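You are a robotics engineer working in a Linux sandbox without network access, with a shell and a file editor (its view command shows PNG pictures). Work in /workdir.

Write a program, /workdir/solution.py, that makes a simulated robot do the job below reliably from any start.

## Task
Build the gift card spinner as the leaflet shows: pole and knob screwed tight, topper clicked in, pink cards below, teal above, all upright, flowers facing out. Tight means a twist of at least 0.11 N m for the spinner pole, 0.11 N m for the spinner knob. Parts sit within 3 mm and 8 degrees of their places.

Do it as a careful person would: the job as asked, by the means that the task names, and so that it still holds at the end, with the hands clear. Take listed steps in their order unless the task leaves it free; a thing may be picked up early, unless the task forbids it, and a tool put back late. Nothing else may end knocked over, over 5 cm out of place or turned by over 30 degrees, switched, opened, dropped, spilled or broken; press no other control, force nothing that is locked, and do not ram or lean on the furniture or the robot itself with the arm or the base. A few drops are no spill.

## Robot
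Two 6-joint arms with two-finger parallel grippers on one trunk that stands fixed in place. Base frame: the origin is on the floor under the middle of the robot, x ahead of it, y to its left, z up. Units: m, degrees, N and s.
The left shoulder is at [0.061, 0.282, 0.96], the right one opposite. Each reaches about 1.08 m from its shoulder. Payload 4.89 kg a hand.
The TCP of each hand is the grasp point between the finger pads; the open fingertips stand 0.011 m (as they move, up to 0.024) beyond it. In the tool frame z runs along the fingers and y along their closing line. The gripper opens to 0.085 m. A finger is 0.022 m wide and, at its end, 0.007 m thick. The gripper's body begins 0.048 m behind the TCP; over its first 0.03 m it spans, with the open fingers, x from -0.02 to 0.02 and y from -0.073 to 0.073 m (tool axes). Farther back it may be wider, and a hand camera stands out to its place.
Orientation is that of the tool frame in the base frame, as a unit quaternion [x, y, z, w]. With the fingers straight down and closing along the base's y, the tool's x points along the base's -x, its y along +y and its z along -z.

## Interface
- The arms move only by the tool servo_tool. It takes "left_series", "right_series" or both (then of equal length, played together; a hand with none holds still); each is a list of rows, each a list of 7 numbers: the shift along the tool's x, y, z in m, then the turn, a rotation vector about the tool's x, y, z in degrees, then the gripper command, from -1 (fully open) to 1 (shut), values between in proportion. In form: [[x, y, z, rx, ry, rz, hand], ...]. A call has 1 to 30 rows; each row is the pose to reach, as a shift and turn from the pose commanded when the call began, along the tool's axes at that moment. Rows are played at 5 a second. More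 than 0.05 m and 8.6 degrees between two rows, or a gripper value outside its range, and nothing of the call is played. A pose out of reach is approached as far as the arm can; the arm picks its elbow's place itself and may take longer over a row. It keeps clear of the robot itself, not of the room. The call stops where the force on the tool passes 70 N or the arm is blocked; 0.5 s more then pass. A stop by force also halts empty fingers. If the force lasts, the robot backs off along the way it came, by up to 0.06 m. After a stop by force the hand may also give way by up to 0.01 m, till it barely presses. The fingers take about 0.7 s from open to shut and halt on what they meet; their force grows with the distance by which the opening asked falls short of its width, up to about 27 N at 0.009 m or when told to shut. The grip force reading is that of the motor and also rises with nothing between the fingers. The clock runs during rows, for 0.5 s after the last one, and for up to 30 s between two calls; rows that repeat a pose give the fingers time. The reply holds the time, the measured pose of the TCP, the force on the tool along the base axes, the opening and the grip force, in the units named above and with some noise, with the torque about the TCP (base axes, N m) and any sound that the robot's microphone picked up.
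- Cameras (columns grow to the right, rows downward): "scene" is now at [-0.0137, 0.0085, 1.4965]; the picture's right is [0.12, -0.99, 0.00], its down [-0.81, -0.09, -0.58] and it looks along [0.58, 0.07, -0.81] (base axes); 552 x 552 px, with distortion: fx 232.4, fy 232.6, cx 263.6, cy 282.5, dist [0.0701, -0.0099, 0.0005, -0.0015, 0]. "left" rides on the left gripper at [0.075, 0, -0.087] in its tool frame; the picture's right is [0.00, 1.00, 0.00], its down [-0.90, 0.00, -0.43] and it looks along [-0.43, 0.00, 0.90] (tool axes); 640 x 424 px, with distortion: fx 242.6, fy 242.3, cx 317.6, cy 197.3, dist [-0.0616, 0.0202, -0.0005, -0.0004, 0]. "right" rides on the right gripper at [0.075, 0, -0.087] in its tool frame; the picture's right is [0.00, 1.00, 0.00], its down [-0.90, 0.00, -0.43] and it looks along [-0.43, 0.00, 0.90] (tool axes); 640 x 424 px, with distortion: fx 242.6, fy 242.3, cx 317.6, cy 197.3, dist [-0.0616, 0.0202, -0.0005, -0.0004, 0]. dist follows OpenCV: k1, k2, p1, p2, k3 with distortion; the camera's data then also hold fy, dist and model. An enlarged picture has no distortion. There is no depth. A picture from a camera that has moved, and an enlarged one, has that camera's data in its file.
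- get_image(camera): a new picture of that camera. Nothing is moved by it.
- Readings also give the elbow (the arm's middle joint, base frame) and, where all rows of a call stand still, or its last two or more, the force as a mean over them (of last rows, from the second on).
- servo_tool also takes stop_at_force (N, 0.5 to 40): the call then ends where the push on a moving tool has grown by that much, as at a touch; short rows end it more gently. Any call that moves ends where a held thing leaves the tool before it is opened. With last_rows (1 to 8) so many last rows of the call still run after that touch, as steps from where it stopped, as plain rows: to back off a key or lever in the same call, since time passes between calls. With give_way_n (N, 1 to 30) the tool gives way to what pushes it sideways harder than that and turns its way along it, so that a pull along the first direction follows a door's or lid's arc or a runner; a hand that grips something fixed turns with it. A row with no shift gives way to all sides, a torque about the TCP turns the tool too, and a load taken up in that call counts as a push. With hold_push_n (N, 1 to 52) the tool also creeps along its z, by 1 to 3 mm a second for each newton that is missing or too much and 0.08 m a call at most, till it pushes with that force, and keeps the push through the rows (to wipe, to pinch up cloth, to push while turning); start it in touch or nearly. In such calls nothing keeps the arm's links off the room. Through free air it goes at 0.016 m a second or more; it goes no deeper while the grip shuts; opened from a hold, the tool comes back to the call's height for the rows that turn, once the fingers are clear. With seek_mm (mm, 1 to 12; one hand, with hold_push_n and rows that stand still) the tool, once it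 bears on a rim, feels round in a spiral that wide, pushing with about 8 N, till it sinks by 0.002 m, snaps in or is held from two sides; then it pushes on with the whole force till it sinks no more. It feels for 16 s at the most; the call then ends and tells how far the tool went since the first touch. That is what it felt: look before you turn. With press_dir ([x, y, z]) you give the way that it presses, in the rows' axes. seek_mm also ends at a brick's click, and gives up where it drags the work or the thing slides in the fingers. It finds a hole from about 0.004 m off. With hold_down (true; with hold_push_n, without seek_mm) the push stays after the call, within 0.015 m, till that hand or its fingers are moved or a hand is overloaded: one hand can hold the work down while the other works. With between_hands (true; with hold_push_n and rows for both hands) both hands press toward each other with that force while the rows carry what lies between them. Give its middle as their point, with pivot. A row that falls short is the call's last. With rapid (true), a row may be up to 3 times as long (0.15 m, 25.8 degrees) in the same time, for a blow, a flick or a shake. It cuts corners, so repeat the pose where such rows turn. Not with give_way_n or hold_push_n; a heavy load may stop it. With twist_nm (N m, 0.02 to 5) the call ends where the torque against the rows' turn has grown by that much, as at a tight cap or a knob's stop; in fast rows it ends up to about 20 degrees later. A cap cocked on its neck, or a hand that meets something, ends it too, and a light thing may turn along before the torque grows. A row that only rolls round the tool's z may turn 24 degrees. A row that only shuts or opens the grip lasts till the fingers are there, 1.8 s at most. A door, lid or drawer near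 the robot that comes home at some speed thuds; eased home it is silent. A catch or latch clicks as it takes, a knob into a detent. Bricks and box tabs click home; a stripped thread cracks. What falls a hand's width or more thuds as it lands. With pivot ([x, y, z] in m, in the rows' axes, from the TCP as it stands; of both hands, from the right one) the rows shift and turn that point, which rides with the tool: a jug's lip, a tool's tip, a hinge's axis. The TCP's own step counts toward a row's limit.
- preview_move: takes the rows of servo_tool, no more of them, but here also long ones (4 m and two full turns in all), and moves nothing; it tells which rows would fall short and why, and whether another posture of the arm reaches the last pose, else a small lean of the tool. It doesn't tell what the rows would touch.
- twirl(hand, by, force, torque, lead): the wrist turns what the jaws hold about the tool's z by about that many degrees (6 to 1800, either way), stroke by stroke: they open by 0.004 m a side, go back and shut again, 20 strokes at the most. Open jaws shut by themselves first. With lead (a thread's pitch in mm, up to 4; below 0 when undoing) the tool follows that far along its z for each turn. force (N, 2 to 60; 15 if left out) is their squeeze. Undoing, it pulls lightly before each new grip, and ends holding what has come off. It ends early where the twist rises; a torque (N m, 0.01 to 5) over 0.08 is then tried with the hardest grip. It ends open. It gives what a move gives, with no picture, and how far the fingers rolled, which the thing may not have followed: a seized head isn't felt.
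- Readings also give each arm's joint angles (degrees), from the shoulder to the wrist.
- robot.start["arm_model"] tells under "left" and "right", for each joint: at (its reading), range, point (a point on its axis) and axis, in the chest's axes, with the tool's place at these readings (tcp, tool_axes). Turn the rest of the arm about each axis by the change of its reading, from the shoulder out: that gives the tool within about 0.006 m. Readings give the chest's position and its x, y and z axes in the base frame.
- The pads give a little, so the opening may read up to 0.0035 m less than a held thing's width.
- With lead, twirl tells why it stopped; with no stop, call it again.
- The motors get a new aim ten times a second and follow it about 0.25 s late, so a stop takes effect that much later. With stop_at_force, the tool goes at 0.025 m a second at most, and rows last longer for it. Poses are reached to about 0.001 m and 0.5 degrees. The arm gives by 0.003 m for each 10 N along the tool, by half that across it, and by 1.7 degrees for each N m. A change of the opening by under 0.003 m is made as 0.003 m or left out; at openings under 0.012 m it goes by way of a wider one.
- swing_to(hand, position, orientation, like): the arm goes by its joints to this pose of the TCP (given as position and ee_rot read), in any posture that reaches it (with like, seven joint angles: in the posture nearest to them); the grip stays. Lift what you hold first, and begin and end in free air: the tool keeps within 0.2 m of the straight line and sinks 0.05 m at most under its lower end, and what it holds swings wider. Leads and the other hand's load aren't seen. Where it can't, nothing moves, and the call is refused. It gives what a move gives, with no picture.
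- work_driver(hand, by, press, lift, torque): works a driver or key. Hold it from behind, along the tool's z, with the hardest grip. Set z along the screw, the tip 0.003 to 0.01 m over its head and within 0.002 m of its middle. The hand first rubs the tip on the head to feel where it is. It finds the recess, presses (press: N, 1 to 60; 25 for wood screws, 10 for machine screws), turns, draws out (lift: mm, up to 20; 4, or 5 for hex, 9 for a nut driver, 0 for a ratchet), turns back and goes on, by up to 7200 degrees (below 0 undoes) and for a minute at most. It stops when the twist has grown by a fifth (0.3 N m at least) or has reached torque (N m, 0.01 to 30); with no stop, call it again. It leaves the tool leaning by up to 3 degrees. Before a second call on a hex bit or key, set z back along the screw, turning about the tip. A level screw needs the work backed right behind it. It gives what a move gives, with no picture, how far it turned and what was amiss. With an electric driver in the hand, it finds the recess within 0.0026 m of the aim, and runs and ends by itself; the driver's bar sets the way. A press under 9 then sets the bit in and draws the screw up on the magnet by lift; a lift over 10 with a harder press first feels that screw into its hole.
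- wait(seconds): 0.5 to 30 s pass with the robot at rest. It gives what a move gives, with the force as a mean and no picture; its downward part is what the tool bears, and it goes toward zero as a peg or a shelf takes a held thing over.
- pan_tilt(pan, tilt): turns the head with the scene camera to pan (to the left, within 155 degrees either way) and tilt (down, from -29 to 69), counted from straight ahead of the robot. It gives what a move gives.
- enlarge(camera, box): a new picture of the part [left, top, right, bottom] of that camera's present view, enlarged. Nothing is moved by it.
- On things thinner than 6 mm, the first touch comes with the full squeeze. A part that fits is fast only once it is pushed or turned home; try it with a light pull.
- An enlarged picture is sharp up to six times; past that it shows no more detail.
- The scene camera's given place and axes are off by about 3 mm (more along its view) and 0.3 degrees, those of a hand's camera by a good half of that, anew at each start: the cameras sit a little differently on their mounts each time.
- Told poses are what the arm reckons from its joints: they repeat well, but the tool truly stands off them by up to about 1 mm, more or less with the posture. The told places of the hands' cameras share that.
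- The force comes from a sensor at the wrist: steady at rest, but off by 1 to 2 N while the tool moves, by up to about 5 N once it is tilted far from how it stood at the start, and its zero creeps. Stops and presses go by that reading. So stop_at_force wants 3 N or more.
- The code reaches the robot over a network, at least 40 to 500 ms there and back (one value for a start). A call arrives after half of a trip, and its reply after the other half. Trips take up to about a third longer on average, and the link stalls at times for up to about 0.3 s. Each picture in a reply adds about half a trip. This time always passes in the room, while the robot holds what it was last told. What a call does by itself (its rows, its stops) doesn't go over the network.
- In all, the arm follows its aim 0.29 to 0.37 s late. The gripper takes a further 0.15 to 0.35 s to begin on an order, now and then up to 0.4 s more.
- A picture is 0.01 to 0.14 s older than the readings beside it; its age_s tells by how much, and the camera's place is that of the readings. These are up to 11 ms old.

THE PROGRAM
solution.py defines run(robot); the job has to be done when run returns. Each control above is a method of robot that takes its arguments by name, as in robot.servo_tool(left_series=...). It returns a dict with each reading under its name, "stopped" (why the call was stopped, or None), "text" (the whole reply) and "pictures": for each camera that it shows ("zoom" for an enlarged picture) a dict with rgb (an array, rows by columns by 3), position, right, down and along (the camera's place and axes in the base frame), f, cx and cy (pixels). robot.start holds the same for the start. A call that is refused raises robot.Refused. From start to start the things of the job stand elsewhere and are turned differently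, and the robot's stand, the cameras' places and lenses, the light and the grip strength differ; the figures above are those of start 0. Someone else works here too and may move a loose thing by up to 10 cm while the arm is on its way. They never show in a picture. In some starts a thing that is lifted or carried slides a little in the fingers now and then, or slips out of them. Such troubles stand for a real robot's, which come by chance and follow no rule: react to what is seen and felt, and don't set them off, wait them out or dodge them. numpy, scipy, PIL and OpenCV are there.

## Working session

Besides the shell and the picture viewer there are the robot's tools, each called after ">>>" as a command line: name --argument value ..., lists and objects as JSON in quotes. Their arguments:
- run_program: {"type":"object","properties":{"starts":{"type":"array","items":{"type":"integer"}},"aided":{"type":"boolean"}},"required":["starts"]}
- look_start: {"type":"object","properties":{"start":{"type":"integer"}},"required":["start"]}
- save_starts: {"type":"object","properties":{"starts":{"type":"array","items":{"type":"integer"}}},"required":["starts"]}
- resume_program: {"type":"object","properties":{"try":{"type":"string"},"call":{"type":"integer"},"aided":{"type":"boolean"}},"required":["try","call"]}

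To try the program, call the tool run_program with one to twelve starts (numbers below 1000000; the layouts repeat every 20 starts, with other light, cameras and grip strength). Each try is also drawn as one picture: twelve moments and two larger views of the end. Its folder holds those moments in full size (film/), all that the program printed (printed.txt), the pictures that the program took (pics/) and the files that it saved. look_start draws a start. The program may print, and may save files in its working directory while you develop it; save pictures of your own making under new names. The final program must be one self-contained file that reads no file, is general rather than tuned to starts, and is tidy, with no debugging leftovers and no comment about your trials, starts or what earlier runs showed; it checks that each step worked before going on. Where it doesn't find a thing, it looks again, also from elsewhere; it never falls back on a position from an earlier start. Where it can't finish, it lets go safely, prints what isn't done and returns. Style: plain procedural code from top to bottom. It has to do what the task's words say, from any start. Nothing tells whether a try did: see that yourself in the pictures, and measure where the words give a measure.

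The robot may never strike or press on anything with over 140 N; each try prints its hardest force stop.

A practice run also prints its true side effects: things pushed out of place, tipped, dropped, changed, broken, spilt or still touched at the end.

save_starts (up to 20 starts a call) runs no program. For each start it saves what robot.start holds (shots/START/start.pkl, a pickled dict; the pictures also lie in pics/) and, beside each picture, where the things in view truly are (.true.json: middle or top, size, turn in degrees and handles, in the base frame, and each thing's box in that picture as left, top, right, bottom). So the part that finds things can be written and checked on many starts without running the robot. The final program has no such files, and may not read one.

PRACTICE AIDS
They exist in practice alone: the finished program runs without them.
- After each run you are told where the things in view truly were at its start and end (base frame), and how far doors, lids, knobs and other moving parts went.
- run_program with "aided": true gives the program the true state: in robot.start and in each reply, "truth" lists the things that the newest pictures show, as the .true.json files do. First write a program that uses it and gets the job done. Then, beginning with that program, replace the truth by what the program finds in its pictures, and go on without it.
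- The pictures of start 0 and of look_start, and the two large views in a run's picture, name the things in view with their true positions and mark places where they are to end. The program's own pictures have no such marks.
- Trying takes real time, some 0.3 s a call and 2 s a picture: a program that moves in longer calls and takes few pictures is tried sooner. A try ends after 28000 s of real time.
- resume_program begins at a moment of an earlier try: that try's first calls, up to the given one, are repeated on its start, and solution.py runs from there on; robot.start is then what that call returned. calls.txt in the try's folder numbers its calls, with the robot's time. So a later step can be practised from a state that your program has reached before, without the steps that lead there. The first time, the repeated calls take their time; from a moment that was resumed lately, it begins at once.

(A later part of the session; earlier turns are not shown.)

>>> run_program --starts '[112,113,114,115,116,117,118,119,120,122]' --aided true

```text
start 112: the program ran to its end; ended at 1736 s after 666 calls; force stops 0; side effects: none; picture: runs/023_start112/film.png
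truly, at the start (base frame, m): spinner foot middle [0.69, -0.046, 0.777], turned 86.0 degrees; bearing ring middle [0.845, -0.012, 0.746], turned 36.0 degrees; card carousel middle [0.653, 0.13, 0.757], turned 172.0 degrees; gift card pack middle [0.784, 0.289, 0.786], turned -124.0 degrees; gift card pack middle [0.86, 0.237, 0.786], turned -124.0 degrees; gift card pack middle [0.682, -0.457, 0.786], turned -66.0 degrees; gift card pack middle [0.724, -0.438, 0.786], turned -66.0 degrees; card carousel middle [0.727, -0.276, 0.757], turned -82.0 degrees; gift card pack middle [0.822, 0.263, 0.786], turned -124.0 degrees; gift card pack middle [0.898, 0.211, 0.786], turned -124.0 degrees; gift card pack middle [0.64, -0.476, 0.786], turned -66.0 degrees; gift card pack middle [0.766, -0.419, 0.786], turned -66.0 degrees; spinner pole middle [0.941, -0.157, 0.803], turned -106.0 degrees; spinner knob middle [0.927, 0.033, 0.754], turned -128.0 degrees; price topper middle [0.868, -0.097, 0.746], turned 24.0 degrees; slotted card holder middle [0.703, -0.447, 0.752], turned -66.0 degrees
truly, at the end (base frame, m): spinner foot middle [0.69, -0.046, 0.777], turned 86.0 degrees; bearing ring middle [0.689, -0.045, 0.762], turned 59.0 degrees; card carousel middle [0.69, -0.045, 0.9], turned 120.0 degrees; gift card pack middle [0.734, -0.02, 0.81], turned 120.0 degrees; gift card pack middle [0.716, -0.09, 0.81], turned 30.0 degrees; gift card pack middle [0.645, -0.072, 0.81], turned -60.0 degrees; gift card pack middle [0.664, -0.001, 0.81], turned -150.0 degrees; card carousel middle [0.69, -0.045, 0.785], turned -60.0 degrees; gift card pack middle [0.735, -0.019, 0.925], turned 120.0 degrees; gift card pack middle [0.716, -0.09, 0.925], turned 30.0 degrees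; gift card pack middle [0.664, 0.0, 0.925], turned -150.0 degrees; gift card pack middle [0.645, -0.071, 0.925], turned -60.0 degrees; spinner pole middle [0.69, -0.046, 0.867], turned -128.0 degrees; spinner knob middle [0.69, -0.046, 0.936], turned -136.0 degrees; price topper middle [0.69, -0.046, 0.968], turned 119.0 degrees; slotted card holder middle [0.703, -0.447, 0.752], turned -66.0 degrees
Setback: forced drop
Setback: the right hand was stopped: stopped in row 10 (right hand): the held thing left the tool; the commanded pose is now the measured one
Setback: forced drop
Setback: forced drop
Setback: forced drop
The spinner is built.

start 113: the program ran to its end; ended at 1688 s after 639 calls; force stops 0; side effects: none; picture: runs/023_start113/film.png
truly, at the start (base frame, m): spinner foot middle [0.802, 0.099, 0.777], turned 172.0 degrees; bearing ring middle [0.626, 0.079, 0.746], turned -81.0 degrees; card carousel middle [0.566, 0.193, 0.757], turned 159.0 degrees; gift card pack middle [0.674, 0.365, 0.786], turned -61.0 degrees; gift card pack middle [0.755, 0.409, 0.786], turned -61.0 degrees; gift card pack middle [0.673, -0.259, 0.786], turned -91.0 degrees; gift card pack middle [0.719, -0.259, 0.786], turned -91.0 degrees; card carousel middle [0.669, -0.113, 0.757], turned -25.0 degrees; gift card pack middle [0.714, 0.387, 0.786], turned -61.0 degrees; gift card pack middle [0.795, 0.432, 0.786], turned -61.0 degrees; gift card pack middle [0.627, -0.258, 0.786], turned -91.0 degrees; gift card pack middle [0.765, -0.26, 0.786], turned -91.0 degrees; spinner pole middle [0.883, -0.026, 0.803], turned -68.0 degrees; spinner knob middle [0.873, 0.409, 0.754], turned 161.0 degrees; price topper middle [0.678, -0.39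, 0.746], turned 62.0 degrees; slotted card holder middle [0.735, 0.398, 0.752], turned -61.0 degrees
truly, at the end (base frame, m): spinner foot middle [0.711, 0.043, 0.777], turned 152.0 degrees; bearing ring middle [0.711, 0.043, 0.762], turned -52.0 degrees; card carousel middle [0.71, 0.043, 0.785], turned 118.0 degrees; gift card pack middle [0.756, 0.066, 0.81], turned 118.0 degrees; gift card pack middle [0.686, 0.089, 0.81], turned -152.0 degrees; gift card pack middle [0.664, 0.02, 0.81], turned -62.0 degrees; gift card pack middle [0.735, -0.002, 0.81], turned 28.0 degrees; card carousel middle [0.71, 0.043, 0.9], turned 29.0 degrees; gift card pack middle [0.685, 0.088, 0.925], turned -151.0 degrees; gift card pack middle [0.755, 0.068, 0.925], turned 119.0 degrees; gift card pack middle [0.665, 0.018, 0.925], turned -62.0 degrees; gift card pack middle [0.736, -0.003, 0.925], turned 29.0 degrees; spinner pole middle [0.711, 0.043, 0.866], turned 137.0 degrees; spinner knob middle [0.711, 0.043, 0.936], turned 162.0 degrees; price topper middle [0.711, 0.043, 0.968], turned 119.0 degrees
Setback: forced drop
Setback: forced drop
Setback: the left hand was stopped: stopped in row 5 (left hand): the held thing left the tool; the commanded pose is now the measured one
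Setback: forced drop
Setback: forced drop
The spinner is built.

start 114: the program ran to its end; ended at 1624 s after 603 calls; force stops 0; side effects: none; picture: runs/023_start114/film.png
truly, at the start (base frame, m): spinner foot middle [0.69, -0.03, 0.777], turned -90.0 degrees; bearing ring middle [0.865, 0.051, 0.746], turned 156.0 degrees; card carousel middle [0.54, -0.008, 0.757], turned -1.0 degrees; gift card pack middle [0.536, 0.301, 0.786], turned -66.0 degrees; gift card pack middle [0.621, 0.338, 0.786], turned -66.0 degrees; gift card pack middle [0.586, -0.376, 0.786], turned -52.0 degrees; gift card pack middle [0.622, -0.347, 0.786], turned -52.0 degrees; card carousel middle [0.601, -0.196, 0.757], turned 174.0 degrees; gift card pack middle [0.578, 0.32, 0.786], turned -66.0 degrees; gift card pack middle [0.663, 0.357, 0.786], turned -66.0 degrees; gift card pack middle [0.55, -0.404, 0.786], turned -52.0 degrees; gift card pack middle [0.658, -0.319, 0.786], turned -52.0 degrees; spinner pole middle [0.764, -0.188, 0.803], turned -72.0 degrees; spinner knob middle [0.742, 0.136, 0.754], turned 176.0 degrees; price topper middle [0.826, -0.102, 0.746], turned 36.0 degrees; slotted card holder middle [0.6, 0.329, 0.752], turned -66.0 degrees
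truly, at the end (base frame, m): spinner foot middle [0.69, -0.03, 0.777], turned -90.0 degrees; card carousel middle [0.69, -0.03, 0.9], turned 28.0 degrees; gift card pack middle [0.734, -0.001, 0.81], turned 121.0 degrees; gift card pack middle [0.664, 0.015, 0.81], turned -149.0 degrees; gift card pack middle [0.718, -0.073, 0.81], turned 31.0 degrees; gift card pack middle [0.646, -0.056, 0.81], turned -59.0 degrees; card carousel middle [0.69, -0.03, 0.785], turned -149.0 degrees; gift card pack middle [0.736, -0.004, 0.925], turned 118.0 degrees; gift card pack middle [0.667, 0.017, 0.925], turned -153.0 degrees; gift card pack middle [0.714, -0.075, 0.925], turned 27.0 degrees; gift card pack middle [0.645, -0.054, 0.925], turned -63.0 degrees; spinner pole middle [0.69, -0.03, 0.866], turned -38.0 degrees; spinner knob middle [0.69, -0.03, 0.936], turned 45.0 degrees; price topper middle [0.69, -0.03, 0.968], turned 116.0 degrees; slotted card holder middle [0.604, -0.362, 0.752], turned -52.0 degrees; slotted card holder middle [0.6, 0.329, 0.752], turned -66.0 degrees
Setback: forced drop
Setback: forced drop
Setback: forced drop
Setback: forced drop
The spinner is built.

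start 115: the program ran to its end; ended at 1525 s after 576 calls; force stops 1, the hardest at 70 N; side effects: none; picture: runs/023_start115/film.png
truly, at the start (base frame, m): spinner foot middle [0.758, -0.07, 0.777], turned 86.0 degrees; bearing ring middle [0.553, -0.033, 0.746], turned -138.0 degrees; card carousel middle [0.674, 0.117, 0.757], turned -90.0 degrees; gift card pack middle [0.656, 0.244, 0.786], turned -72.0 degrees; gift card pack middle [0.743, 0.272, 0.786], turned -72.0 degrees; gift card pack middle [0.699, -0.444, 0.786], turned -93.0 degrees; gift card pack middle [0.745, -0.447, 0.786], turned -93.0 degrees; card carousel middle [0.575, -0.195, 0.757], turned -57.0 degrees; gift card pack middle [0.699, 0.258, 0.786], turned -72.0 degrees; gift card pack middle [0.787, 0.286, 0.786], turned -72.0 degrees; gift card pack middle [0.653, -0.442, 0.786], turned -93.0 degrees; gift card pack middle [0.791, -0.449, 0.786], turned -93.0 degrees; spinner pole middle [0.797, -0.237, 0.803], turned -83.0 degrees; spinner knob middle [0.635, -0.026, 0.754], turned 139.0 degrees; price topper middle [0.646, -0.323, 0.746], turned -87.0 degrees; slotted card holder middle [0.721, 0.265, 0.752], turned -72.0 degrees
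truly, at the end (base frame, m): spinner foot middle [0.72, -0.031, 0.777], turned 86.0 degrees; bearing ring middle [0.72, -0.031, 0.762], turned 170.0 degrees; card carousel middle [0.674, 0.117, 0.757], turned -90.0 degrees; gift card pack middle [0.656, 0.244, 0.786], turned -72.0 degrees; gift card pack middle [0.743, 0.272, 0.786], turned -72.0 degrees; card carousel middle [0.72, -0.031, 0.785], turned -60.0 degrees; gift card pack middle [0.699, 0.258, 0.786], turned -72.0 degrees; gift card pack middle [0.787, 0.286, 0.786], turned -72.0 degrees; gift card pack middle [0.653, -0.442, 0.786], turned -93.0 degrees; spinner pole middle [0.683, -0.03, 0.791], turned -128.0 degrees; spinner knob middle [0.711, -0.217, 0.754], turned 60.0 degrees; price topper middle [0.645, -0.317, 0.747], turned -84.0 degrees; sign block middle [0.78, -0.305, 0.751], turned -90.0 degrees; slotted card holder middle [0.722, -0.445, 0.752], turned -93.0 degrees
Setback: forced drop
Setback: forced drop
Setback: forced drop
Setback: the pole is not where it was
Setback: the pole is not where it was
Setback: the pole is not where it was
Setback: the jaws read 0.013 m on the pole
Setback: the jaws read 0.013 m on the pole
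Setback: the jaws read 0.013 m on the pole
Setback: the pole is not where it was
Setback: the pole is not where it was
Setback: the pole is not where it was
EXC RuntimeError: dev: too many troubles

start 116: the program ran to its end; ended at 1396 s after 538 calls; force stops 0; side effects: none; picture: runs/023_start116/film.png
truly, at the start (base frame, m): spinner foot middle [0.77, 0.001, 0.777], turned -18.0 degrees; bearing ring middle [0.611, -0.076, 0.746], turned 7.0 degrees; card carousel middle [0.566, 0.065, 0.757], turned 24.0 degrees; gift card pack middle [0.547, 0.338, 0.786], turned -103.0 degrees; gift card pack middle [0.636, 0.318, 0.786], turned -103.0 degrees; gift card pack middle [0.674, -0.362, 0.786], turned -93.0 degrees; gift card pack middle [0.719, -0.364, 0.786], turned -93.0 degrees; card carousel middle [0.569, -0.196, 0.757], turned -51.0 degrees; gift card pack middle [0.592, 0.328, 0.786], turned -103.0 degrees; gift card pack middle [0.681, 0.308, 0.786], turned -103.0 degrees; gift card pack middle [0.628, -0.359, 0.786], turned -93.0 degrees; gift card pack middle [0.765, -0.367, 0.786], turned -93.0 degrees; spinner pole middle [0.697, -0.183, 0.803], turned -115.0 degrees; spinner knob middle [0.902, 0.161, 0.754], turned 96.0 degrees; price topper middle [0.546, -0.445, 0.746], turned -159.0 degrees; slotted card holder middle [0.614, 0.323, 0.752], turned -103.0 degrees
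truly, at the end (base frame, m): spinner foot middle [0.738, -0.003, 0.777], turned -16.0 degrees; bearing ring middle [0.738, -0.003, 0.762], turned -52.0 degrees; card carousel middle [0.566, 0.065, 0.757], turned 24.0 degrees; gift card pack middle [0.547, 0.338, 0.786], turned -103.0 degrees; gift card pack middle [0.636, 0.318, 0.786], turned -103.0 degrees; gift card pack middle [0.674, -0.362, 0.786], turned -93.0 degrees; gift card pack middle [0.719, -0.364, 0.786], turned -93.0 degrees; card carousel middle [0.739, -0.003, 0.785], turned -60.0 degrees; gift card pack middle [0.592, 0.328, 0.786], turned -103.0 degrees; gift card pack middle [0.681, 0.308, 0.786], turned -103.0 degrees; gift card pack middle [0.628, -0.359, 0.786], turned -93.0 degrees; gift card pack middle [0.765, -0.367, 0.786], turned -93.0 degrees; spinner pole middle [0.73, -0.035, 0.819], turned -96.0 degrees; spinner knob middle [0.902, 0.161, 0.754], turned 96.0 degrees; price topper middle [0.546, -0.445, 0.746], turned -159.0 degrees; slotted card holder middle [0.614, 0.323, 0.752], turned -103.0 degrees
Setback: forced drop
Setback: forced drop
Setback: forced drop
Setback: the pole is not where it was
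Setback: the pole is not where it was
Setback: the pole is not where it was
Setback: the pole is not where it was
Setback: the pole is not where it was
Setback: the pole is not where it was
Setback: the pole is not where it was
Setback: the pole is not where it was
Setback: the pole is not where it was
EXC RuntimeError: dev: too many troubles

start 117: the program ran to its end; ended at 1658 s after 610 calls; force stops 0; side effects: none; picture: runs/023_start117/film.png
truly, at the start (base frame, m): spinner foot middle [0.767, 0.015, 0.777], turned -15.0 degrees; bearing ring middle [0.746, -0.153, 0.746], turned -138.0 degrees; card carousel middle [0.571, 0.178, 0.757], turned 4.0 degrees; gift card pack middle [0.687, 0.334, 0.786], turned -85.0 degrees; gift card pack middle [0.778, 0.342, 0.786], turned -85.0 degrees; gift card pack middle [0.603, -0.359, 0.786], turned -89.0 degrees; gift card pack middle [0.649, -0.358, 0.786], turned -89.0 degrees; card carousel middle [0.591, -0.105, 0.757], turned -176.0 degrees; gift card pack middle [0.733, 0.338, 0.786], turned -85.0 degrees; gift card pack middle [0.824, 0.346, 0.786], turned -85.0 degrees; gift card pack middle [0.557, -0.36, 0.786], turned -89.0 degrees; gift card pack middle [0.695, -0.358, 0.786], turned -89.0 degrees; spinner pole middle [0.65, -0.239, 0.803], turned -53.0 degrees; spinner knob middle [0.59, 0.348, 0.754], turned 68.0 degrees; price topper middle [0.565, -0.455, 0.746], turned -90.0 degrees; slotted card holder middle [0.756, 0.34, 0.752], turned -85.0 degrees
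truly, at the end (base frame, m): spinner foot middle [0.738, -0.002, 0.777], turned -32.0 degrees; bearing ring middle [0.738, -0.002, 0.762], turned -125.0 degrees; card carousel middle [0.738, -0.002, 0.9], turned -75.0 degrees; gift card pack middle [0.788, 0.01, 0.81], turned 103.0 degrees; gift card pack middle [0.749, -0.052, 0.81], turned 13.0 degrees; gift card pack middle [0.726, 0.049, 0.81], turned -167.0 degrees; gift card pack middle [0.687, -0.014, 0.81], turned -77.0 degrees; card carousel middle [0.738, -0.002, 0.785], turned -167.0 degrees; gift card pack middle [0.789, 0.011, 0.925], turned 105.0 degrees; gift card pack middle [0.725, 0.049, 0.925], turned -165.0 degrees; gift card pack middle [0.751, -0.052, 0.925], turned 15.0 degrees; gift card pack middle [0.688, -0.015, 0.925], turned -75.0 degrees; spinner pole middle [0.738, -0.002, 0.866], turned -36.0 degrees; spinner knob middle [0.738, -0.002, 0.936], turned 23.0 degrees; price topper middle [0.738, -0.002, 0.968], turned 104.0 degrees; slotted card holder middle [0.626, -0.359, 0.752], turned -89.0 degrees
Setback: forced drop
Setback: forced drop
Setback: the pink is not where it was
Setback: forced drop
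The spinner is built.

start 118: the program ran to its end; ended at 1758 s after 646 calls; force stops 0; side effects: none; picture: runs/023_start118/film.png
truly, at the start (base frame, m): spinner foot middle [0.834, 0.08, 0.777], turned -8.0 degrees; bearing ring middle [0.907, -0.079, 0.746], turned 81.0 degrees; card carousel middle [0.656, 0.005, 0.757], turned 99.0 degrees; gift card pack middle [0.558, 0.354, 0.786], turned -89.0 degrees; gift card pack middle [0.65, 0.356, 0.786], turned -89.0 degrees; gift card pack middle [0.771, -0.314, 0.786], turned -105.0 degrees; gift card pack middle [0.815, -0.326, 0.786], turned -105.0 degrees; card carousel middle [0.684, -0.16, 0.757], turned 177.0 degrees; gift card pack middle [0.604, 0.355, 0.786], turned -89.0 degrees; gift card pack middle [0.696, 0.356, 0.786], turned -89.0 degrees; gift card pack middle [0.726, -0.303, 0.786], turned -105.0 degrees; gift card pack middle [0.86, -0.338, 0.786], turned -105.0 degrees; spinner pole middle [0.8, -0.111, 0.803], turned -67.0 degrees; spinner knob middle [0.906, 0.251, 0.754], turned 144.0 degrees; price topper middle [0.602, -0.308, 0.746], turned 164.0 degrees; slotted card holder middle [0.627, 0.355, 0.752], turned -89.0 degrees
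truly, at the end (base frame, m): spinner foot middle [0.613, 0.15, 0.777], turned -9.0 degrees; bearing ring middle [0.613, 0.15, 0.762], turned 142.0 degrees; card carousel middle [0.613, 0.15, 0.785], turned 121.0 degrees; gift card pack middle [0.657, 0.177, 0.81], turned 121.0 degrees; gift card pack middle [0.639, 0.106, 0.81], turned 31.0 degrees; gift card pack middle [0.675, 0.046, 0.743], turned -69.0 degrees; gift card pack middle [0.568, 0.124, 0.81], turned -59.0 degrees; card carousel middle [0.612, 0.15, 0.9], turned -145.0 degrees; gift card pack middle [0.654, 0.181, 0.925], turned 125.0 degrees; gift card pack middle [0.583, 0.193, 0.925], turned -145.0 degrees; gift card pack middle [0.57, 0.12, 0.925], turned -55.0 degrees; gift card pack middle [0.642, 0.108, 0.925], turned 35.0 degrees; spinner pole middle [0.613, 0.15, 0.866], turned -22.0 degrees; spinner knob middle [0.613, 0.15, 0.936], turned 59.0 degrees; price topper middle [0.613, 0.15, 0.968], turned 124.0 degrees; slotted card holder middle [0.627, 0.355, 0.752], turned -89.0 degrees
Setback: forced drop
Setback: forced drop
Setback: row 1 steps farther than a row can; nothing moved
Setback: forced drop
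Setback: forced drop
Setback: the teal does not go in
The spinner is built.

start 119: the program ran to its end; ended at 1131 s after 417 calls; force stops 0; side effects: rack pink3 is still touched; picture: runs/023_start119/film.png
truly, at the start (base frame, m): spinner foot middle [0.74, 0.07, 0.777], turned -90.0 degrees; bearing ring middle [0.79, 0.264, 0.746], turned 151.0 degrees; card carousel middle [0.636, 0.27, 0.757], turned 100.0 degrees; gift card pack middle [0.601, 0.404, 0.786], turned -73.0 degrees; gift card pack middle [0.688, 0.431, 0.786], turned -73.0 degrees; gift card pack middle [0.636, -0.269, 0.786], turned -97.0 degrees; gift card pack middle [0.682, -0.274, 0.786], turned -97.0 degrees; card carousel middle [0.63, -0.107, 0.757], turned 156.0 degrees; gift card pack middle [0.645, 0.418, 0.786], turned -73.0 degrees; gift card pack middle [0.732, 0.445, 0.786], turned -73.0 degrees; gift card pack middle [0.59, -0.264, 0.786], turned -97.0 degrees; gift card pack middle [0.727, -0.28, 0.786], turned -97.0 degrees; spinner pole middle [0.85, 0.022, 0.803], turned -105.0 degrees; spinner knob middle [0.875, 0.176, 0.754], turned 1.0 degrees; price topper middle [0.606, 0.03, 0.746], turned 101.0 degrees; slotted card holder middle [0.667, 0.424, 0.752], turned -73.0 degrees
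truly, at the end (base frame, m): spinner foot middle [0.711, 0.042, 0.777], turned -90.0 degrees; bearing ring middle [0.711, 0.042, 0.762], turned 147.0 degrees; card carousel middle [0.711, 0.042, 0.785], turned 28.0 degrees; gift card pack middle [0.757, 0.065, 0.81], turned 118.0 degrees; gift card pack middle [0.687, 0.087, 0.81], turned -152.0 degrees; gift card pack middle [0.735, -0.004, 0.81], turned 28.0 degrees; gift card pack middle [0.672, -0.149, 0.757], turned 157.0 degrees; card carousel middle [0.606, -0.099, 0.757], turned 157.0 degrees; gift card pack middle [0.645, 0.418, 0.786], turned -73.0 degrees; gift card pack middle [0.732, 0.445, 0.786], turned -73.0 degrees; gift card pack middle [0.59, -0.264, 0.786], turned -97.0 degrees; gift card pack middle [0.727, -0.28, 0.786], turned -97.0 degrees; spinner pole middle [0.711, 0.042, 0.867], turned -102.0 degrees; spinner knob middle [0.875, 0.176, 0.754], turned 1.0 degrees; price topper middle [0.612, 0.142, 0.746], turned 30.0 degrees; sign block middle [0.83, -0.155, 0.751], turned -90.0 degrees
Setback: forced drop
Setback: forced drop
Setback: forced drop
Setback: the jaws read 0.044 m on the pink
Setback: the jaws read 0.044 m on the pink
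Setback: the jaws read 0.044 m on the pink
Setback: the jaws read 0.044 m on the pink
Setback: the jaws read 0.044 m on the pink
Setback: the jaws read 0.044 m on the pink
Setback: the jaws read 0.044 m on the pink
Setback: the jaws read 0.044 m on the pink
Setback: the jaws read 0.044 m on the pink
EXC RuntimeError: dev: too many troubles

start 120: the program ran to its end; ended at 1465 s after 567 calls; force stops 0; side effects: none; picture: runs/023_start120/film.png
truly, at the start (base frame, m): spinner foot middle [0.876, 0.076, 0.777], turned -104.0 degrees; bearing ring middle [0.597, 0.159, 0.746], turned -2.0 degrees; card carousel middle [0.733, 0.273, 0.757], turned -75.0 degrees; gift card pack middle [0.652, 0.414, 0.786], turned -88.0 degrees; gift card pack middle [0.744, 0.418, 0.786], turned -88.0 degrees; gift card pack middle [0.745, -0.321, 0.786], turned -70.0 degrees; gift card pack middle [0.789, -0.305, 0.786], turned -70.0 degrees; card carousel middle [0.726, -0.115, 0.757], turned 60.0 degrees; gift card pack middle [0.698, 0.416, 0.786], turned -88.0 degrees; gift card pack middle [0.79, 0.42, 0.786], turned -88.0 degrees; gift card pack middle [0.702, -0.337, 0.786], turned -70.0 degrees; gift card pack middle [0.832, -0.289, 0.786], turned -70.0 degrees; spinner pole middle [0.844, -0.097, 0.803], turned -129.0 degrees; spinner knob middle [0.714, 0.157, 0.754], turned -74.0 degrees; price topper middle [0.974, -0.074, 0.746], turned 99.0 degrees; slotted card holder middle [0.721, 0.417, 0.752], turned -88.0 degrees
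truly, at the end (base frame, m): spinner foot middle [0.701, 0.033, 0.777], turned -105.0 degrees; bearing ring middle [0.701, 0.033, 0.762], turned 22.0 degrees; card carousel middle [0.701, 0.033, 0.785], turned -149.0 degrees; gift card pack middle [0.745, 0.061, 0.81], turned 122.0 degrees; gift card pack middle [0.658, 0.006, 0.81], turned -59.0 degrees; gift card pack middle [0.729, -0.01, 0.81], turned 32.0 degrees; gift card pack middle [0.675, 0.077, 0.81], turned -148.0 degrees; card carousel middle [0.701, 0.034, 0.9], turned 30.0 degrees; gift card pack middle [0.746, 0.061, 0.925], turned 120.0 degrees; gift card pack middle [0.674, 0.078, 0.925], turned -149.0 degrees; gift card pack middle [0.656, 0.008, 0.925], turned -60.0 degrees; gift card pack middle [0.728, -0.011, 0.925], turned 30.0 degrees; spinner pole middle [0.701, 0.033, 0.866], turned -96.0 degrees; spinner knob middle [0.701, 0.033, 0.936], turned 117.0 degrees; price topper middle [0.701, 0.033, 0.968], turned 119.0 degrees
Setback: forced drop
Setback: forced drop
Setback: forced drop
Setback: forced drop
The spinner is built.

start 122: the program ran to its end; ended at 1778 s after 608 calls; force stops 0; side effects: none; picture: runs/023_start122/film.png
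truly, at the start (base frame, m): spinner foot middle [0.764, 0.031, 0.777], turned -168.0 degrees; bearing ring middle [0.872, 0.158, 0.746], turned 128.0 degrees; card carousel middle [0.686, 0.221, 0.757], turned -56.0 degrees; gift card pack middle [0.749, 0.365, 0.786], turned -57.0 degrees; gift card pack middle [0.826, 0.415, 0.786], turned -57.0 degrees; gift card pack middle [0.723, -0.277, 0.786], turned -112.0 degrees; gift card pack middle [0.765, -0.294, 0.786], turned -112.0 degrees; card carousel middle [0.725, -0.141, 0.757], turned 179.0 degrees; gift card pack middle [0.788, 0.39, 0.786], turned -57.0 degrees; gift card pack middle [0.865, 0.44, 0.786], turned -57.0 degrees; gift card pack middle [0.68, -0.26, 0.786], turned -112.0 degrees; gift card pack middle [0.808, -0.311, 0.786], turned -112.0 degrees; spinner pole middle [0.838, -0.089, 0.803], turned -86.0 degrees; spinner knob middle [0.918, 0.098, 0.754], turned -153.0 degrees; price topper middle [0.922, -0.099, 0.746], turned 74.0 degrees; slotted card holder middle [0.744, -0.285, 0.752], turned -112.0 degrees
truly, at the end (base frame, m): spinner foot middle [0.728, 0.015, 0.777], turned -168.0 degrees; bearing ring middle [0.729, 0.015, 0.762], turned 159.0 degrees; card carousel middle [0.729, 0.015, 0.785], turned -150.0 degrees; gift card pack middle [0.774, 0.041, 0.81], turned 120.0 degrees; gift card pack middle [0.684, -0.01, 0.81], turned -60.0 degrees; gift card pack middle [0.754, -0.029, 0.81], turned 30.0 degrees; gift card pack middle [0.704, 0.061, 0.81], turned -150.0 degrees; card carousel middle [0.728, 0.016, 0.9], turned -151.0 degrees; gift card pack middle [0.754, -0.029, 0.925], turned 29.0 degrees; gift card pack middle [0.773, 0.042, 0.925], turned 119.0 degrees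; gift card pack middle [0.704, 0.061, 0.925], turned -151.0 degrees; gift card pack middle [0.682, -0.009, 0.925], turned -61.0 degrees; spinner pole middle [0.728, 0.015, 0.866], turned -55.0 degrees; spinner knob middle [0.728, 0.015, 0.936], turned -19.0 degrees; price topper middle [0.728, 0.015, 0.968], turned 117.0 degrees
Setback: forced drop
Setback: forced drop
Setback: forced drop
Setback: forced drop
The spinner is built.
```

```bash
cd /workdir && ls && wc -l src/*.py && cat build.sh && ls runs | tail -30
```

```text
__pycache__
all.png
build.sh
dev
m.png
m1.png
m2.png
o1.txt
o2.txt
pics
runs
shots
solution.py
src
src_ctx2
src_ctx3
src_ctx4
src_ctx5
src_ctx6
src_ctx7a
src_ctx7b
src_ctx8a
src_ctx9a
start0
tool_layout.py
x1.py
   75 src/a_head.py
  192 src/b_models.py
   30 src/c_aview.py
  152 src/c_fit.py
  264 src/d_search.py
   86 src/d_track.py
  103 src/e_reach.py
  114 src/f_move.py
  158 src/g_survey.py
  218 src/h_plan.py
  309 src/i_handle.py
  122 src/j_job.py
 1823 total
#!/bin/sh
# build.sh            -> final solution.py
# build.sh dev [file] -> with logging (and another run())
cd /workdir
if [ "$1" = dev ]; then cat src/*.py dev/log.py $2 > solution.py; else cat src/*.py > solution.py; fi
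python -m py_compile solution.py && wc -l solution.py
021_start87
021_start88
021_start89
021_start90
021_start92
021_start93
021_start94
021_start96
022_start100
022_start101
022_start102
022_start103
022_start104
022_start105
022_start106
022_start107
022_start108
022_start109
022_start111
022_start98
023_start112
023_start113
023_start114
023_start115
023_start116
023_start117
023_start118
023_start119
023_start120
023_start122
```

```bash
cd /workdir && cat src/i_handle.py src/j_job.py
```

```text
# ---------------------------------------------------------------- handling

def find_closely(hand, thing, reach, swing):
    """Measures a loose thing anew in a close picture. Tells whether it lies the way round that it seemed to."""
    view, kind, seeming = look_at(hand, thing), thing["kind"], thing["pose"]
    mark = measure([thing], [view], level_freedoms(kind, seeming, reach, swing), 0.6 * SEEN)
    pose = right_way_round(thing, view)
    same_way = pose is thing["pose"]
    if not same_way:
        thing.update(pose=pose, swaps=thing.get("swaps", 0) + 1)
        mark = measure([thing], [view], level_freedoms(kind, pose, reach, swing))
    if mark < SEEN or thing.get("swaps", 0) > 4:
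        thing["pose"] = seeming
        refute(thing)
        raise Trouble(f"the {kind} is not where it was")
    return same_way


def squared(kind, held):
    """The thing's pose in the tool frame once the closing jaws have turned it straight and centred it."""
    across, period = heading(held[1, :3]), MODELS[kind]["period"]
    across -= wrap(across - 90, period) if period else 0
    held = moved(held, np.zeros(3), np.r_[0, 0, 0, np.cross(held[:3, :3] @ turn(Z, across) @ X, Y)])
    return frame(held[:3, 3] * [1, 0, 1], held[:3, :3])


def pick_up(way):
    """Tells whether it took the thing; it does not if the thing turns out to lie the other way round."""
    thing, hand, grip = way["thing"], way["hand"], way["grip"]
    kind, width = thing["kind"], way["width"]
    rise = rise_over(kind, thing["pose"], thing["pose"] @ grip)
    set_opening(hand, width + SLACK)
    travel(hand, raised(thing["pose"] @ grip, rise))
    if not find_closely(hand, thing, 0.012, 15):
        return False
    glide(hand, raised(thing["pose"] @ grip, rise))
    touch = creep(hand, thing["pose"] @ grip)
    if measure([thing], [look_at(hand, thing)], level_freedoms(kind, thing["pose"], 0.005, 6)) < SEEN:
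        refute(thing)
        raise Trouble(f"the {kind} is not seen between the fingers")
    if in_holder(thing):
        note_slot(thing)
    miss = inverse(thing["pose"] @ grip) @ tool_of(hand)
    if np.linalg.norm(miss[:3, 3]) > 0.005:
        raise Trouble(f"the fingers do not get round the {kind}: {touch}")
    if np.linalg.norm(miss[:3, 3]) > 0.0007:
        creep(hand, thing["pose"] @ grip)
    set_opening(hand, max(width - 0.012, 0))
    if not -0.005 < width_of(hand) - width < 0.003:
        raise Trouble(f"the jaws read {width_of(hand):.3f} m on the {kind}")
    thing.update(state="held", hand=hand, width=width, held=squared(kind, inverse(tool_of(hand)) @ thing["pose"]))
    draw_out(hand)
    return True


def draw_out(hand):
    """Raises the hand straight up till it and its load are clear of what is round them."""
    for rise in np.arange(0.02, 0.1, 0.01):
        tool = raised(tool_of(hand), rise)
        if clearance(hand, tool, width_of(hand), obstacles(), load_of(hand)) > 0.006 or not reaches(hand, tool, 0.003):
            break
    glide(hand, tool, 0.008)


def check_hold(thing):
    """Measures how the thing sits in the fingers. It counts as having slid, tipped or sunk far only if that explains
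    the picture clearly better. Tells whether it was seen."""
    view, results = look_at(thing["hand"], thing), []
    start = view["tool"] @ thing["held"]
    across, closing, along = view["tool"][:3, :3].T
    spin = [twist(start[:3, 2], 7)] if MODELS[thing["kind"]]["period"] else []
    settle = [shift(across, 0.0005), shift(closing, 0.0007), twist(across, 0.7)] + spin
    slide = [shift(across, 0.008), shift(along, 0.008)] + spin
    for weight, sunk, steps in ((1, 0, [settle]), (0.93, 0, [slide, settle]), (0.9, 0.015, [slide, settle]),
                                (0.9, 0, [slide + [twist(closing, 12)], settle])):
        thing["pose"] = raised(start, -sunk)
        mark = [measure([thing], [view], freedoms, 0) for freedoms in steps][-1]
        results.append((weight * mark, thing["pose"]))
    mark, pose = max(results, key=lambda result: result[0])
    thing["pose"] = pose if mark > SEEN else start
    thing["held"] = inverse(view["tool"]) @ thing["pose"]
    return mark > SEEN


def height_freedom(view):
    """In a flat view a thing's height is left free, or a slight error in it would pass for a large one in range."""
    return [shift(Z, 0.0025)] if view["pose"][2, 2] > -0.5 else []


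def sight_spinner(view):
    """Measures where the spinner's axis is, and how its topmost carousel is turned."""
    built, height = spinner_parts(), height_freedom(view)
    carousels = [thing for thing in built if thing["kind"] == "carousel"]
    measure(built, [view], [shift(X, 0.008), shift(Y, 0.008)] + height)
    if carousels:
        measure(tier_of(carousels[-1]), [view], [twist(Z, 30)])
    mark = measure(built, [view], [shift(X, 0.002), shift(Y, 0.002)] + height)
    for thing in built[::-1]:
        thing["pose"] = raised(thing["pose"], TABLE - built[0]["pose"][2, 3])
    if mark < SEEN:
        STATE["in doubt"] = True
        raise Trouble("the spinner is not where it was")


def goal_of(way):
    """The tool's pose that puts the thing, as it sits in the fingers now, at its goal."""
    return (way["host"]["pose"] if way["host"] else np.eye(4)) @ way["seat"] @ inverse(way["thing"]["held"])


def bring_over(way):
    """Carries the thing over its goal and lines it up by what the camera shows."""
    thing, hand = way["thing"], way["hand"]
    travel(hand, raised(goal_of(way), way["rise"]))
    for _ in range(3):
        if not check_hold(thing) and not thing.get("askew"):
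            thing["askew"] = True
            raise Trouble(f"the {thing['kind']} is not seen straight in the fingers")
        if way["host"]:
            sight_spinner(look_at(hand, *spinner_parts()))
        step = inverse(tool_of(hand)) @ raised(goal_of(way), way["rise"])
        glide(hand, raised(goal_of(way), way["rise"]), 0.01)
        if np.linalg.norm(step[:3, 3]) < 0.004:
            break


def balk(thing, why):
    """Gives up lowering a thing. At the second time it is taken to sit askew in the fingers, and is gripped anew."""
    thing.update(askew=thing.get("balked", False), balked=True)
    raise Trouble(f"the {thing['kind']} {why}")


def slide_in(way):
    """Lowers the part onto its seat. Where it bears on a rim it is first pushed harder, then feels for the opening;
    but not the topper, which that would tip in the fingers."""
    thing, hand, kind = way["thing"], way["hand"], way["thing"]["kind"]
    goal = raised(goal_of(way), FITTINGS[kind][1])
    for touches, spiral in enumerate((0, 1.5, 1.5, 3, 3, 0)):
        height = tool_of(hand)[2, 3]
        creep(hand, frame([*tool_of(hand)[:2, 3], goal[2, 3] - 0.003], goal[:3, :3]), 8 if spiral else 4)
        if tool_of(hand)[2, 3] < goal[2, 3] + 0.003 or apart(tool_of(hand)[:3, 3], goal[:3, 3]) > 0.006:
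            break
        if spiral and tool_of(hand)[2, 3] > height - 0.0015:
            if kind == "topper":
                break
            play(hand, [tool_of(hand)] * 3, hold_push_n=8, seek_mm=spiral, press_dir=(-tool_of(hand)[2, :3]).tolist())
    if touches:
        check_hold(thing)
    off = inverse(goal_of(way) @ thing["held"]) @ tool_of(hand) @ thing["held"]
    if off[2, 3] > FITTINGS[kind][1] + 0.003 or np.hypot(*off[:2, 3]) > 0.006 or off[2, 2] < 0.98:
        balk(thing, "does not go in")


def open_and_rise(hand, thing):
    set_opening(hand, width_of(hand) + SLACK)
    rise = rise_over(thing["kind"], thing["pose"], tool_of(hand))
    glide(hand, within_reach(hand, raised(tool_of(hand), rise), 0), 0.012)


def let_go(thing):
    thing.update(state="loose", pose=tool_of(thing["hand"]) @ thing["held"])
    open_and_rise(thing["hand"], thing)


def set_down(way):
    """Lowers the thing till the table bears it, and lets go. One that sat askew in the fingers is looked for anew."""
    thing, hand, kind = way["thing"], way["hand"], way["thing"]["kind"]
    askew, goal = thing.pop("askew", False), goal_of(way)
    if in_holder({"kind": kind, "pose": way["seat"]}):
        slide_in(way)
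    creep(hand, frame([*tool_of(hand)[:2, 3], goal[2, 3] - 0.004], goal[:3, :3]), 14 if kind == "foot" else 4)
    if not askew and tool_of(hand)[2, 3] > goal[2, 3] + 0.008 and fingertips(kind, tool_of(hand)) > TABLE + 0.003:
        STATE["in doubt"] = True
        balk(thing, "meets something over the table")
    let_go(thing)
    thing["pose"] = way["seat"]
    if askew:
        forget(thing)


def twirl(hand, **arguments):
    stopped = call("twirl", hand=hand, force=20, **arguments)["stopped"]
    STATE[hand]["opening"] = width_of(hand)
    return stopped


def reach_round(hand, thing):
    """Lowers the open fingers, straight from above, round a part that stands on the spinner's axis."""
    tool = grip_pose(thing["kind"], thing["pose"], tool_angles(tool_of(hand))[0] - heading(thing["pose"][:3, 0]), 0)
    set_opening(hand, GRIPS[thing["kind"]][1] + SLACK)
    glide(hand, frame([*tool[:2, 3], tool_of(hand)[2, 3]], tool[:3, :3]))
    creep(hand, tool)
    if tool_of(hand)[2, 3] > tool[2, 3] + 0.004:
        raise Trouble(f"the fingers do not get round the {thing['kind']}")


def screw_tight(hand, thing):
    """Turns the part till it is tight, and tells whether it is. At a second go it is first backed off its thread."""
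    reach_round(hand, thing)
    if thing.get("turned"):
        twirl(hand, by=-720, lead=-1.25)
    thing["turned"], stopped = True, None
    for _ in range(5):
        stopped = stopped or twirl(hand, by=1800, torque=0.2, lead=1.25)
    open_and_rise(hand, thing)
    return "torque" in (stopped or "")


def resists_pull(hand, thing):
    reach_round(hand, thing)
    set_opening(hand, GRIPS[thing["kind"]][1] - 0.012)
    tool = tool_of(hand)
    stopped = creep(hand, raised(tool, 0.006), 4)
    glide(hand, tool)
    open_and_rise(hand, thing)
    return bool(stopped)


def press_home(hand, topper):
    """Presses on the sign's top edge with the shut fingertips. Tells whether it clicked in, or else resists a pull."""
    top, yaw = apply(topper["pose"], 0.055 * Z), heading(topper["pose"][:3, 0])
    tool = min((tool_pose(top + finger_tip(0) * Z, yaw + half) for half in (0, 180)),
               key=lambda tool: abs(arm_shape(hand, tool)[2]))
    travel(hand, raised(tool, 0.02))
    set_opening(hand, 0)
    creep(hand, raised(tool, -0.008))
    play(hand, [tool_of(hand)] * 15, hold_push_n=35)
    clicked = any(sound in STATE["reading"]["text"] for sound in ("snap", "click"))
    glide(hand, raised(tool, 0.015), 0.012)
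    set_opening(hand, WIDE)
    return clicked or resists_pull(hand, topper)


def height_off_seat(way):
    """Looks at the spinner and tells how far the part stands over its seat."""
    thing, hand, kind = way["thing"], way["hand"], way["thing"]["kind"]
    sight_spinner(look_at(hand, thing, *spinner_parts()))
    seat = way["host"]["pose"] @ way["seat"]
    thing["pose"] = seat if kind in CARDS else frame(seat[:3, 3], turn(Z, heading(thing["pose"][:3, 0])))
    view = look_at(hand, thing)
    if kind in CARDS:
        measure([thing], [view], [shift(seat[:3, 0], 0.002), shift(seat[:3, 1], 0.002), twist(seat[:3, 1], 5)])
    elif MODELS[kind]["period"]:
        measure([thing], [view], [shift(X, 0.001), shift(Y, 0.001), twist(Z, 20)] + height_freedom(view))
    results, sideways = [], [] if MODELS[kind]["period"] else [shift(view["tool"][:3, 1], 0.002)]
    for weight, start, reach in ((1, thing["pose"], 0.001), (0.9, raised(thing["pose"], 0.008), 0.008)):
        thing["pose"] = start
        results.append((weight * measure([thing], [view], [shift(Z, reach)] + sideways, 0), thing["pose"]))
    mark, thing["pose"] = max(results, key=lambda result: result[0])
    if mark < SEEN:
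        refute(thing)
        raise Trouble(f"the {kind} is not seen on the spinner")
    return thing["pose"][2, 3] - seat[2, 3]


def make_fast(way):
    """Screws or presses home a part that stands at its place, if it needs that, and checks that it is seated."""
    thing, kind = way["thing"], way["thing"]["kind"]
    height, fast = height_off_seat(way), not FITTINGS[kind][1]
    if not fast and height < FITTINGS[kind][1] + 0.004:
        fast = (press_home if kind == "topper" else screw_tight)(way["hand"], thing)
        height = height_off_seat(way)
    if height > 0.003 or not fast:
        raise Trouble(f"the {kind} is not home: it stands {1000 * height:.0f} mm over its seat")
    seat = way["host"]["pose"] @ way["seat"]
    pose = seat if kind in CARDS else frame(seat[:3, 3], thing["pose"][:3, :3])
    thing.update(state="built", host=way["host"], pose=pose)


def carry(way):
    """Takes the thing to its goal."""
    if way["thing"]["state"] == "held" or pick_up(way):
        bring_over(way)
        if way["host"]:
            slide_in(way)
            let_go(way["thing"])
            make_fast(way)
        else:
            set_down(way)


def drag_clear(thing):
    """Presses on the thing with the shut fingertips and draws it a step toward the open. It is then looked for anew."""
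    way = way_to_drag(thing)
    if way["cost"] == np.inf:
        refute(thing)
        raise Trouble(f"no hand gets at the {thing['kind']}")
    hand, tool = way["hand"], way["tool"]
    set_opening(hand, 0)
    travel(hand, raised(tool, 0.03))
    find_closely(hand, thing, 0.008, 12)
    forget(thing)
    if creep(hand, raised(tool, -0.012), 4):
        start = tool_of(hand)
        play(hand, between(hand, start, frame(way["step"]) @ start, 0.005), hold_push_n=5,
             press_dir=(-start[2, :3]).tolist())
    glide(hand, raised(tool_of(hand), 0.04), 0.012)


def move_aside(thing, onward=(), reserved=()):
    """Sets the thing down on a handier spot, or drags it if no grip can be had on it."""
    way = way_to_table(thing, onward, reserved)
    if way["cost"] < np.inf:
        carry(way)
    elif thing["state"] == "loose":
        drag_clear(thing)
    else:
        raise Trouble(f"there is no place to set the {thing['kind']} down")


# ---------------------------------------------------------------- the job

ORDER = ["ring", "carousel", "pole"] + ["pink"] * 4 + ["carousel", "knob"] + ["teal"] * 4 + ["topper"]
SEATS = {"ring": 0.016, "carousel": 0.028, "pole": 0.063, "knob": 0.178}


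def next_part():
    """The kind of part that goes onto the spinner next; None before the foot is set up and when all are on."""
    return [None, *ORDER, None][len(spinner_parts())]


def set_up_foot():
    """One step toward a foot that stands where both arms reach round it."""
    foot = next(thing for thing in STATE["things"] if thing["kind"] == "foot")
    spot, in_way = place_for_foot(foot)
    goals = [(None, resting("foot", STANCES["foot"][0], spot, yaw)) for yaw in range(0, 360, 30)]
    held = things_that_are("held")
    if foot["state"] == "loose" and apart(spot, foot["pose"][:3, 3]) < 0.004 and not in_way and not held:
        foot["state"] = "built"
        return
    thing = (held + in_way + [foot])[0]
    way = best_way(foot, grips_for(foot), goals) if thing is foot else {"cost": np.inf}
    if way["cost"] < np.inf:
        carry(way)
    else:
        move_aside(thing, reserved=[(MODELS["foot"], goals[0][1])])


def seats_for(kind):
    """The goals for the next part of a kind, in one list for each place that is still empty."""
    foot, carousels = things_that_are("built", "foot")[0], things_that_are("built", "carousel")
    top = max(carousels, key=lambda thing: thing["pose"][2, 3], default=None)
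    if kind in CARDS:
        return [[(top, raised(pocket, 0.004))] for pocket in POCKETS
                if all(apart(apply(top["pose"], pocket[:3, 3]), card["pose"][:3, 3]) > 0.02 for card in tier_of(top))]
    if kind == "topper" or kind == "carousel" and top:
        height = 0.057 if kind == "topper" else 0.115
        return [[(top, frame(height * Z, turn(Z, yaw))) for yaw in range(0, 360, 90)]]
    return [[(foot, frame(SEATS[kind] * Z, turn(Z, yaw))) for yaw in range(0, 360, 30)]]


def stands_at(thing, goal):
    """Whether a loose part stands so near its seat that it only has to be made fast."""
    kind, off = thing["kind"], inverse(goal[0]["pose"] @ goal[1]) @ thing["pose"]
    return (thing["state"] == "loose" and np.hypot(*off[:2, 3]) < 0.008 and off[2, 2] > 0.98
            and off[2, 3] < FITTINGS[kind][1] + 0.004
            and (kind not in CARDS or off[0, 0] > 0))


def add_part(kind):
    """One step toward the next part: into its place if one grip does that, else onto a handier spot.
    A part that lies on the spinner or against it goes first, and so does the place that the fewest parts can reach."""
    loose, places = things_that_are("loose", kind), seats_for(kind)
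    touching = [thing for thing in loose if any(overlap(kind, thing["pose"], part, -0.008) for part in spinner_parts())]
    things = things_that_are("held") or touching or loose
    there = [goal for goal in sum(places, []) if stands_at(things[0], goal)]
    if there:
        way = best_way(things[0], grips_for(things[0]), there)
        if way["cost"] < np.inf:
            set_opening(way["hand"], GRIPS[kind][1] + SLACK)
            travel(way["hand"], raised(way["tool"], rise_over(kind, things[0]["pose"], way["tool"])))
            return make_fast(way)
    grips = [grips_for(thing) for thing in things]
    ways = [[best_way(thing, its, goals) for thing, its in zip(things, grips)] for goals in places]
    ways = [[way for way in row if way["cost"] < np.inf and not way["thing"].get("askew")] for row in ways]
    if any(ways):
        return carry(cheapest(min(filter(None, ways), key=lambda row: sum(way["cost"] < 12 for way in row))))
    return move_aside(max(zip(things, grips), key=lambda pair: len(pair[1]))[0], sum(places, []))


def back_off():
    """After a mishap: finds out what the hands still hold, and raises them."""
    for hand in HANDS:
        for thing in things_that_are("held"):
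            if thing["hand"] == hand and abs(width_of(hand) - thing["width"]) > 0.006:
                forget(thing)
        if not load_of(hand) and STATE[hand]["opening"] < width_of(hand) + 0.002:
            set_opening(hand, width_of(hand) + SLACK)
        if tool_of(hand)[2, 3] < 1.05:
            draw_out(hand)


def attempt(step, *arguments):
    """Takes a step. Tells whether it went as planned; if not, it says why."""
    try:
        step(*arguments)
    except (Trouble, STATE["robot"].Refused) as trouble:
        print("Setback:", trouble)
        return False
    return True


def next_step():
    take_stock()
    if spinner_parts():
        add_part(next_part())
    else:
        set_up_foot()


def build():
    """Takes one step after another, and gives up after two dozen in a row that add nothing to the spinner."""
    idle = 0
    while len(spinner_parts()) <= len(ORDER) and idle < 24:
        count = len(spinner_parts())
        if not attempt(next_step):
            attempt(back_off)
        idle = 0 if len(spinner_parts()) > count else idle + 1


def run(robot):
    begin(robot)
    for hand in HANDS:
        attempt(calibrate, hand)
    build()
    for thing in things_that_are("held"):
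        thing["askew"] = True
        attempt(move_aside, thing)
    for hand in HANDS:
        attempt(travel, hand, parking(hand))
    left = ORDER[max(len(spinner_parts()) - 1, 0):]
    print("Not done: " + ", ".join(left) if left else "The spinner is built.")
```

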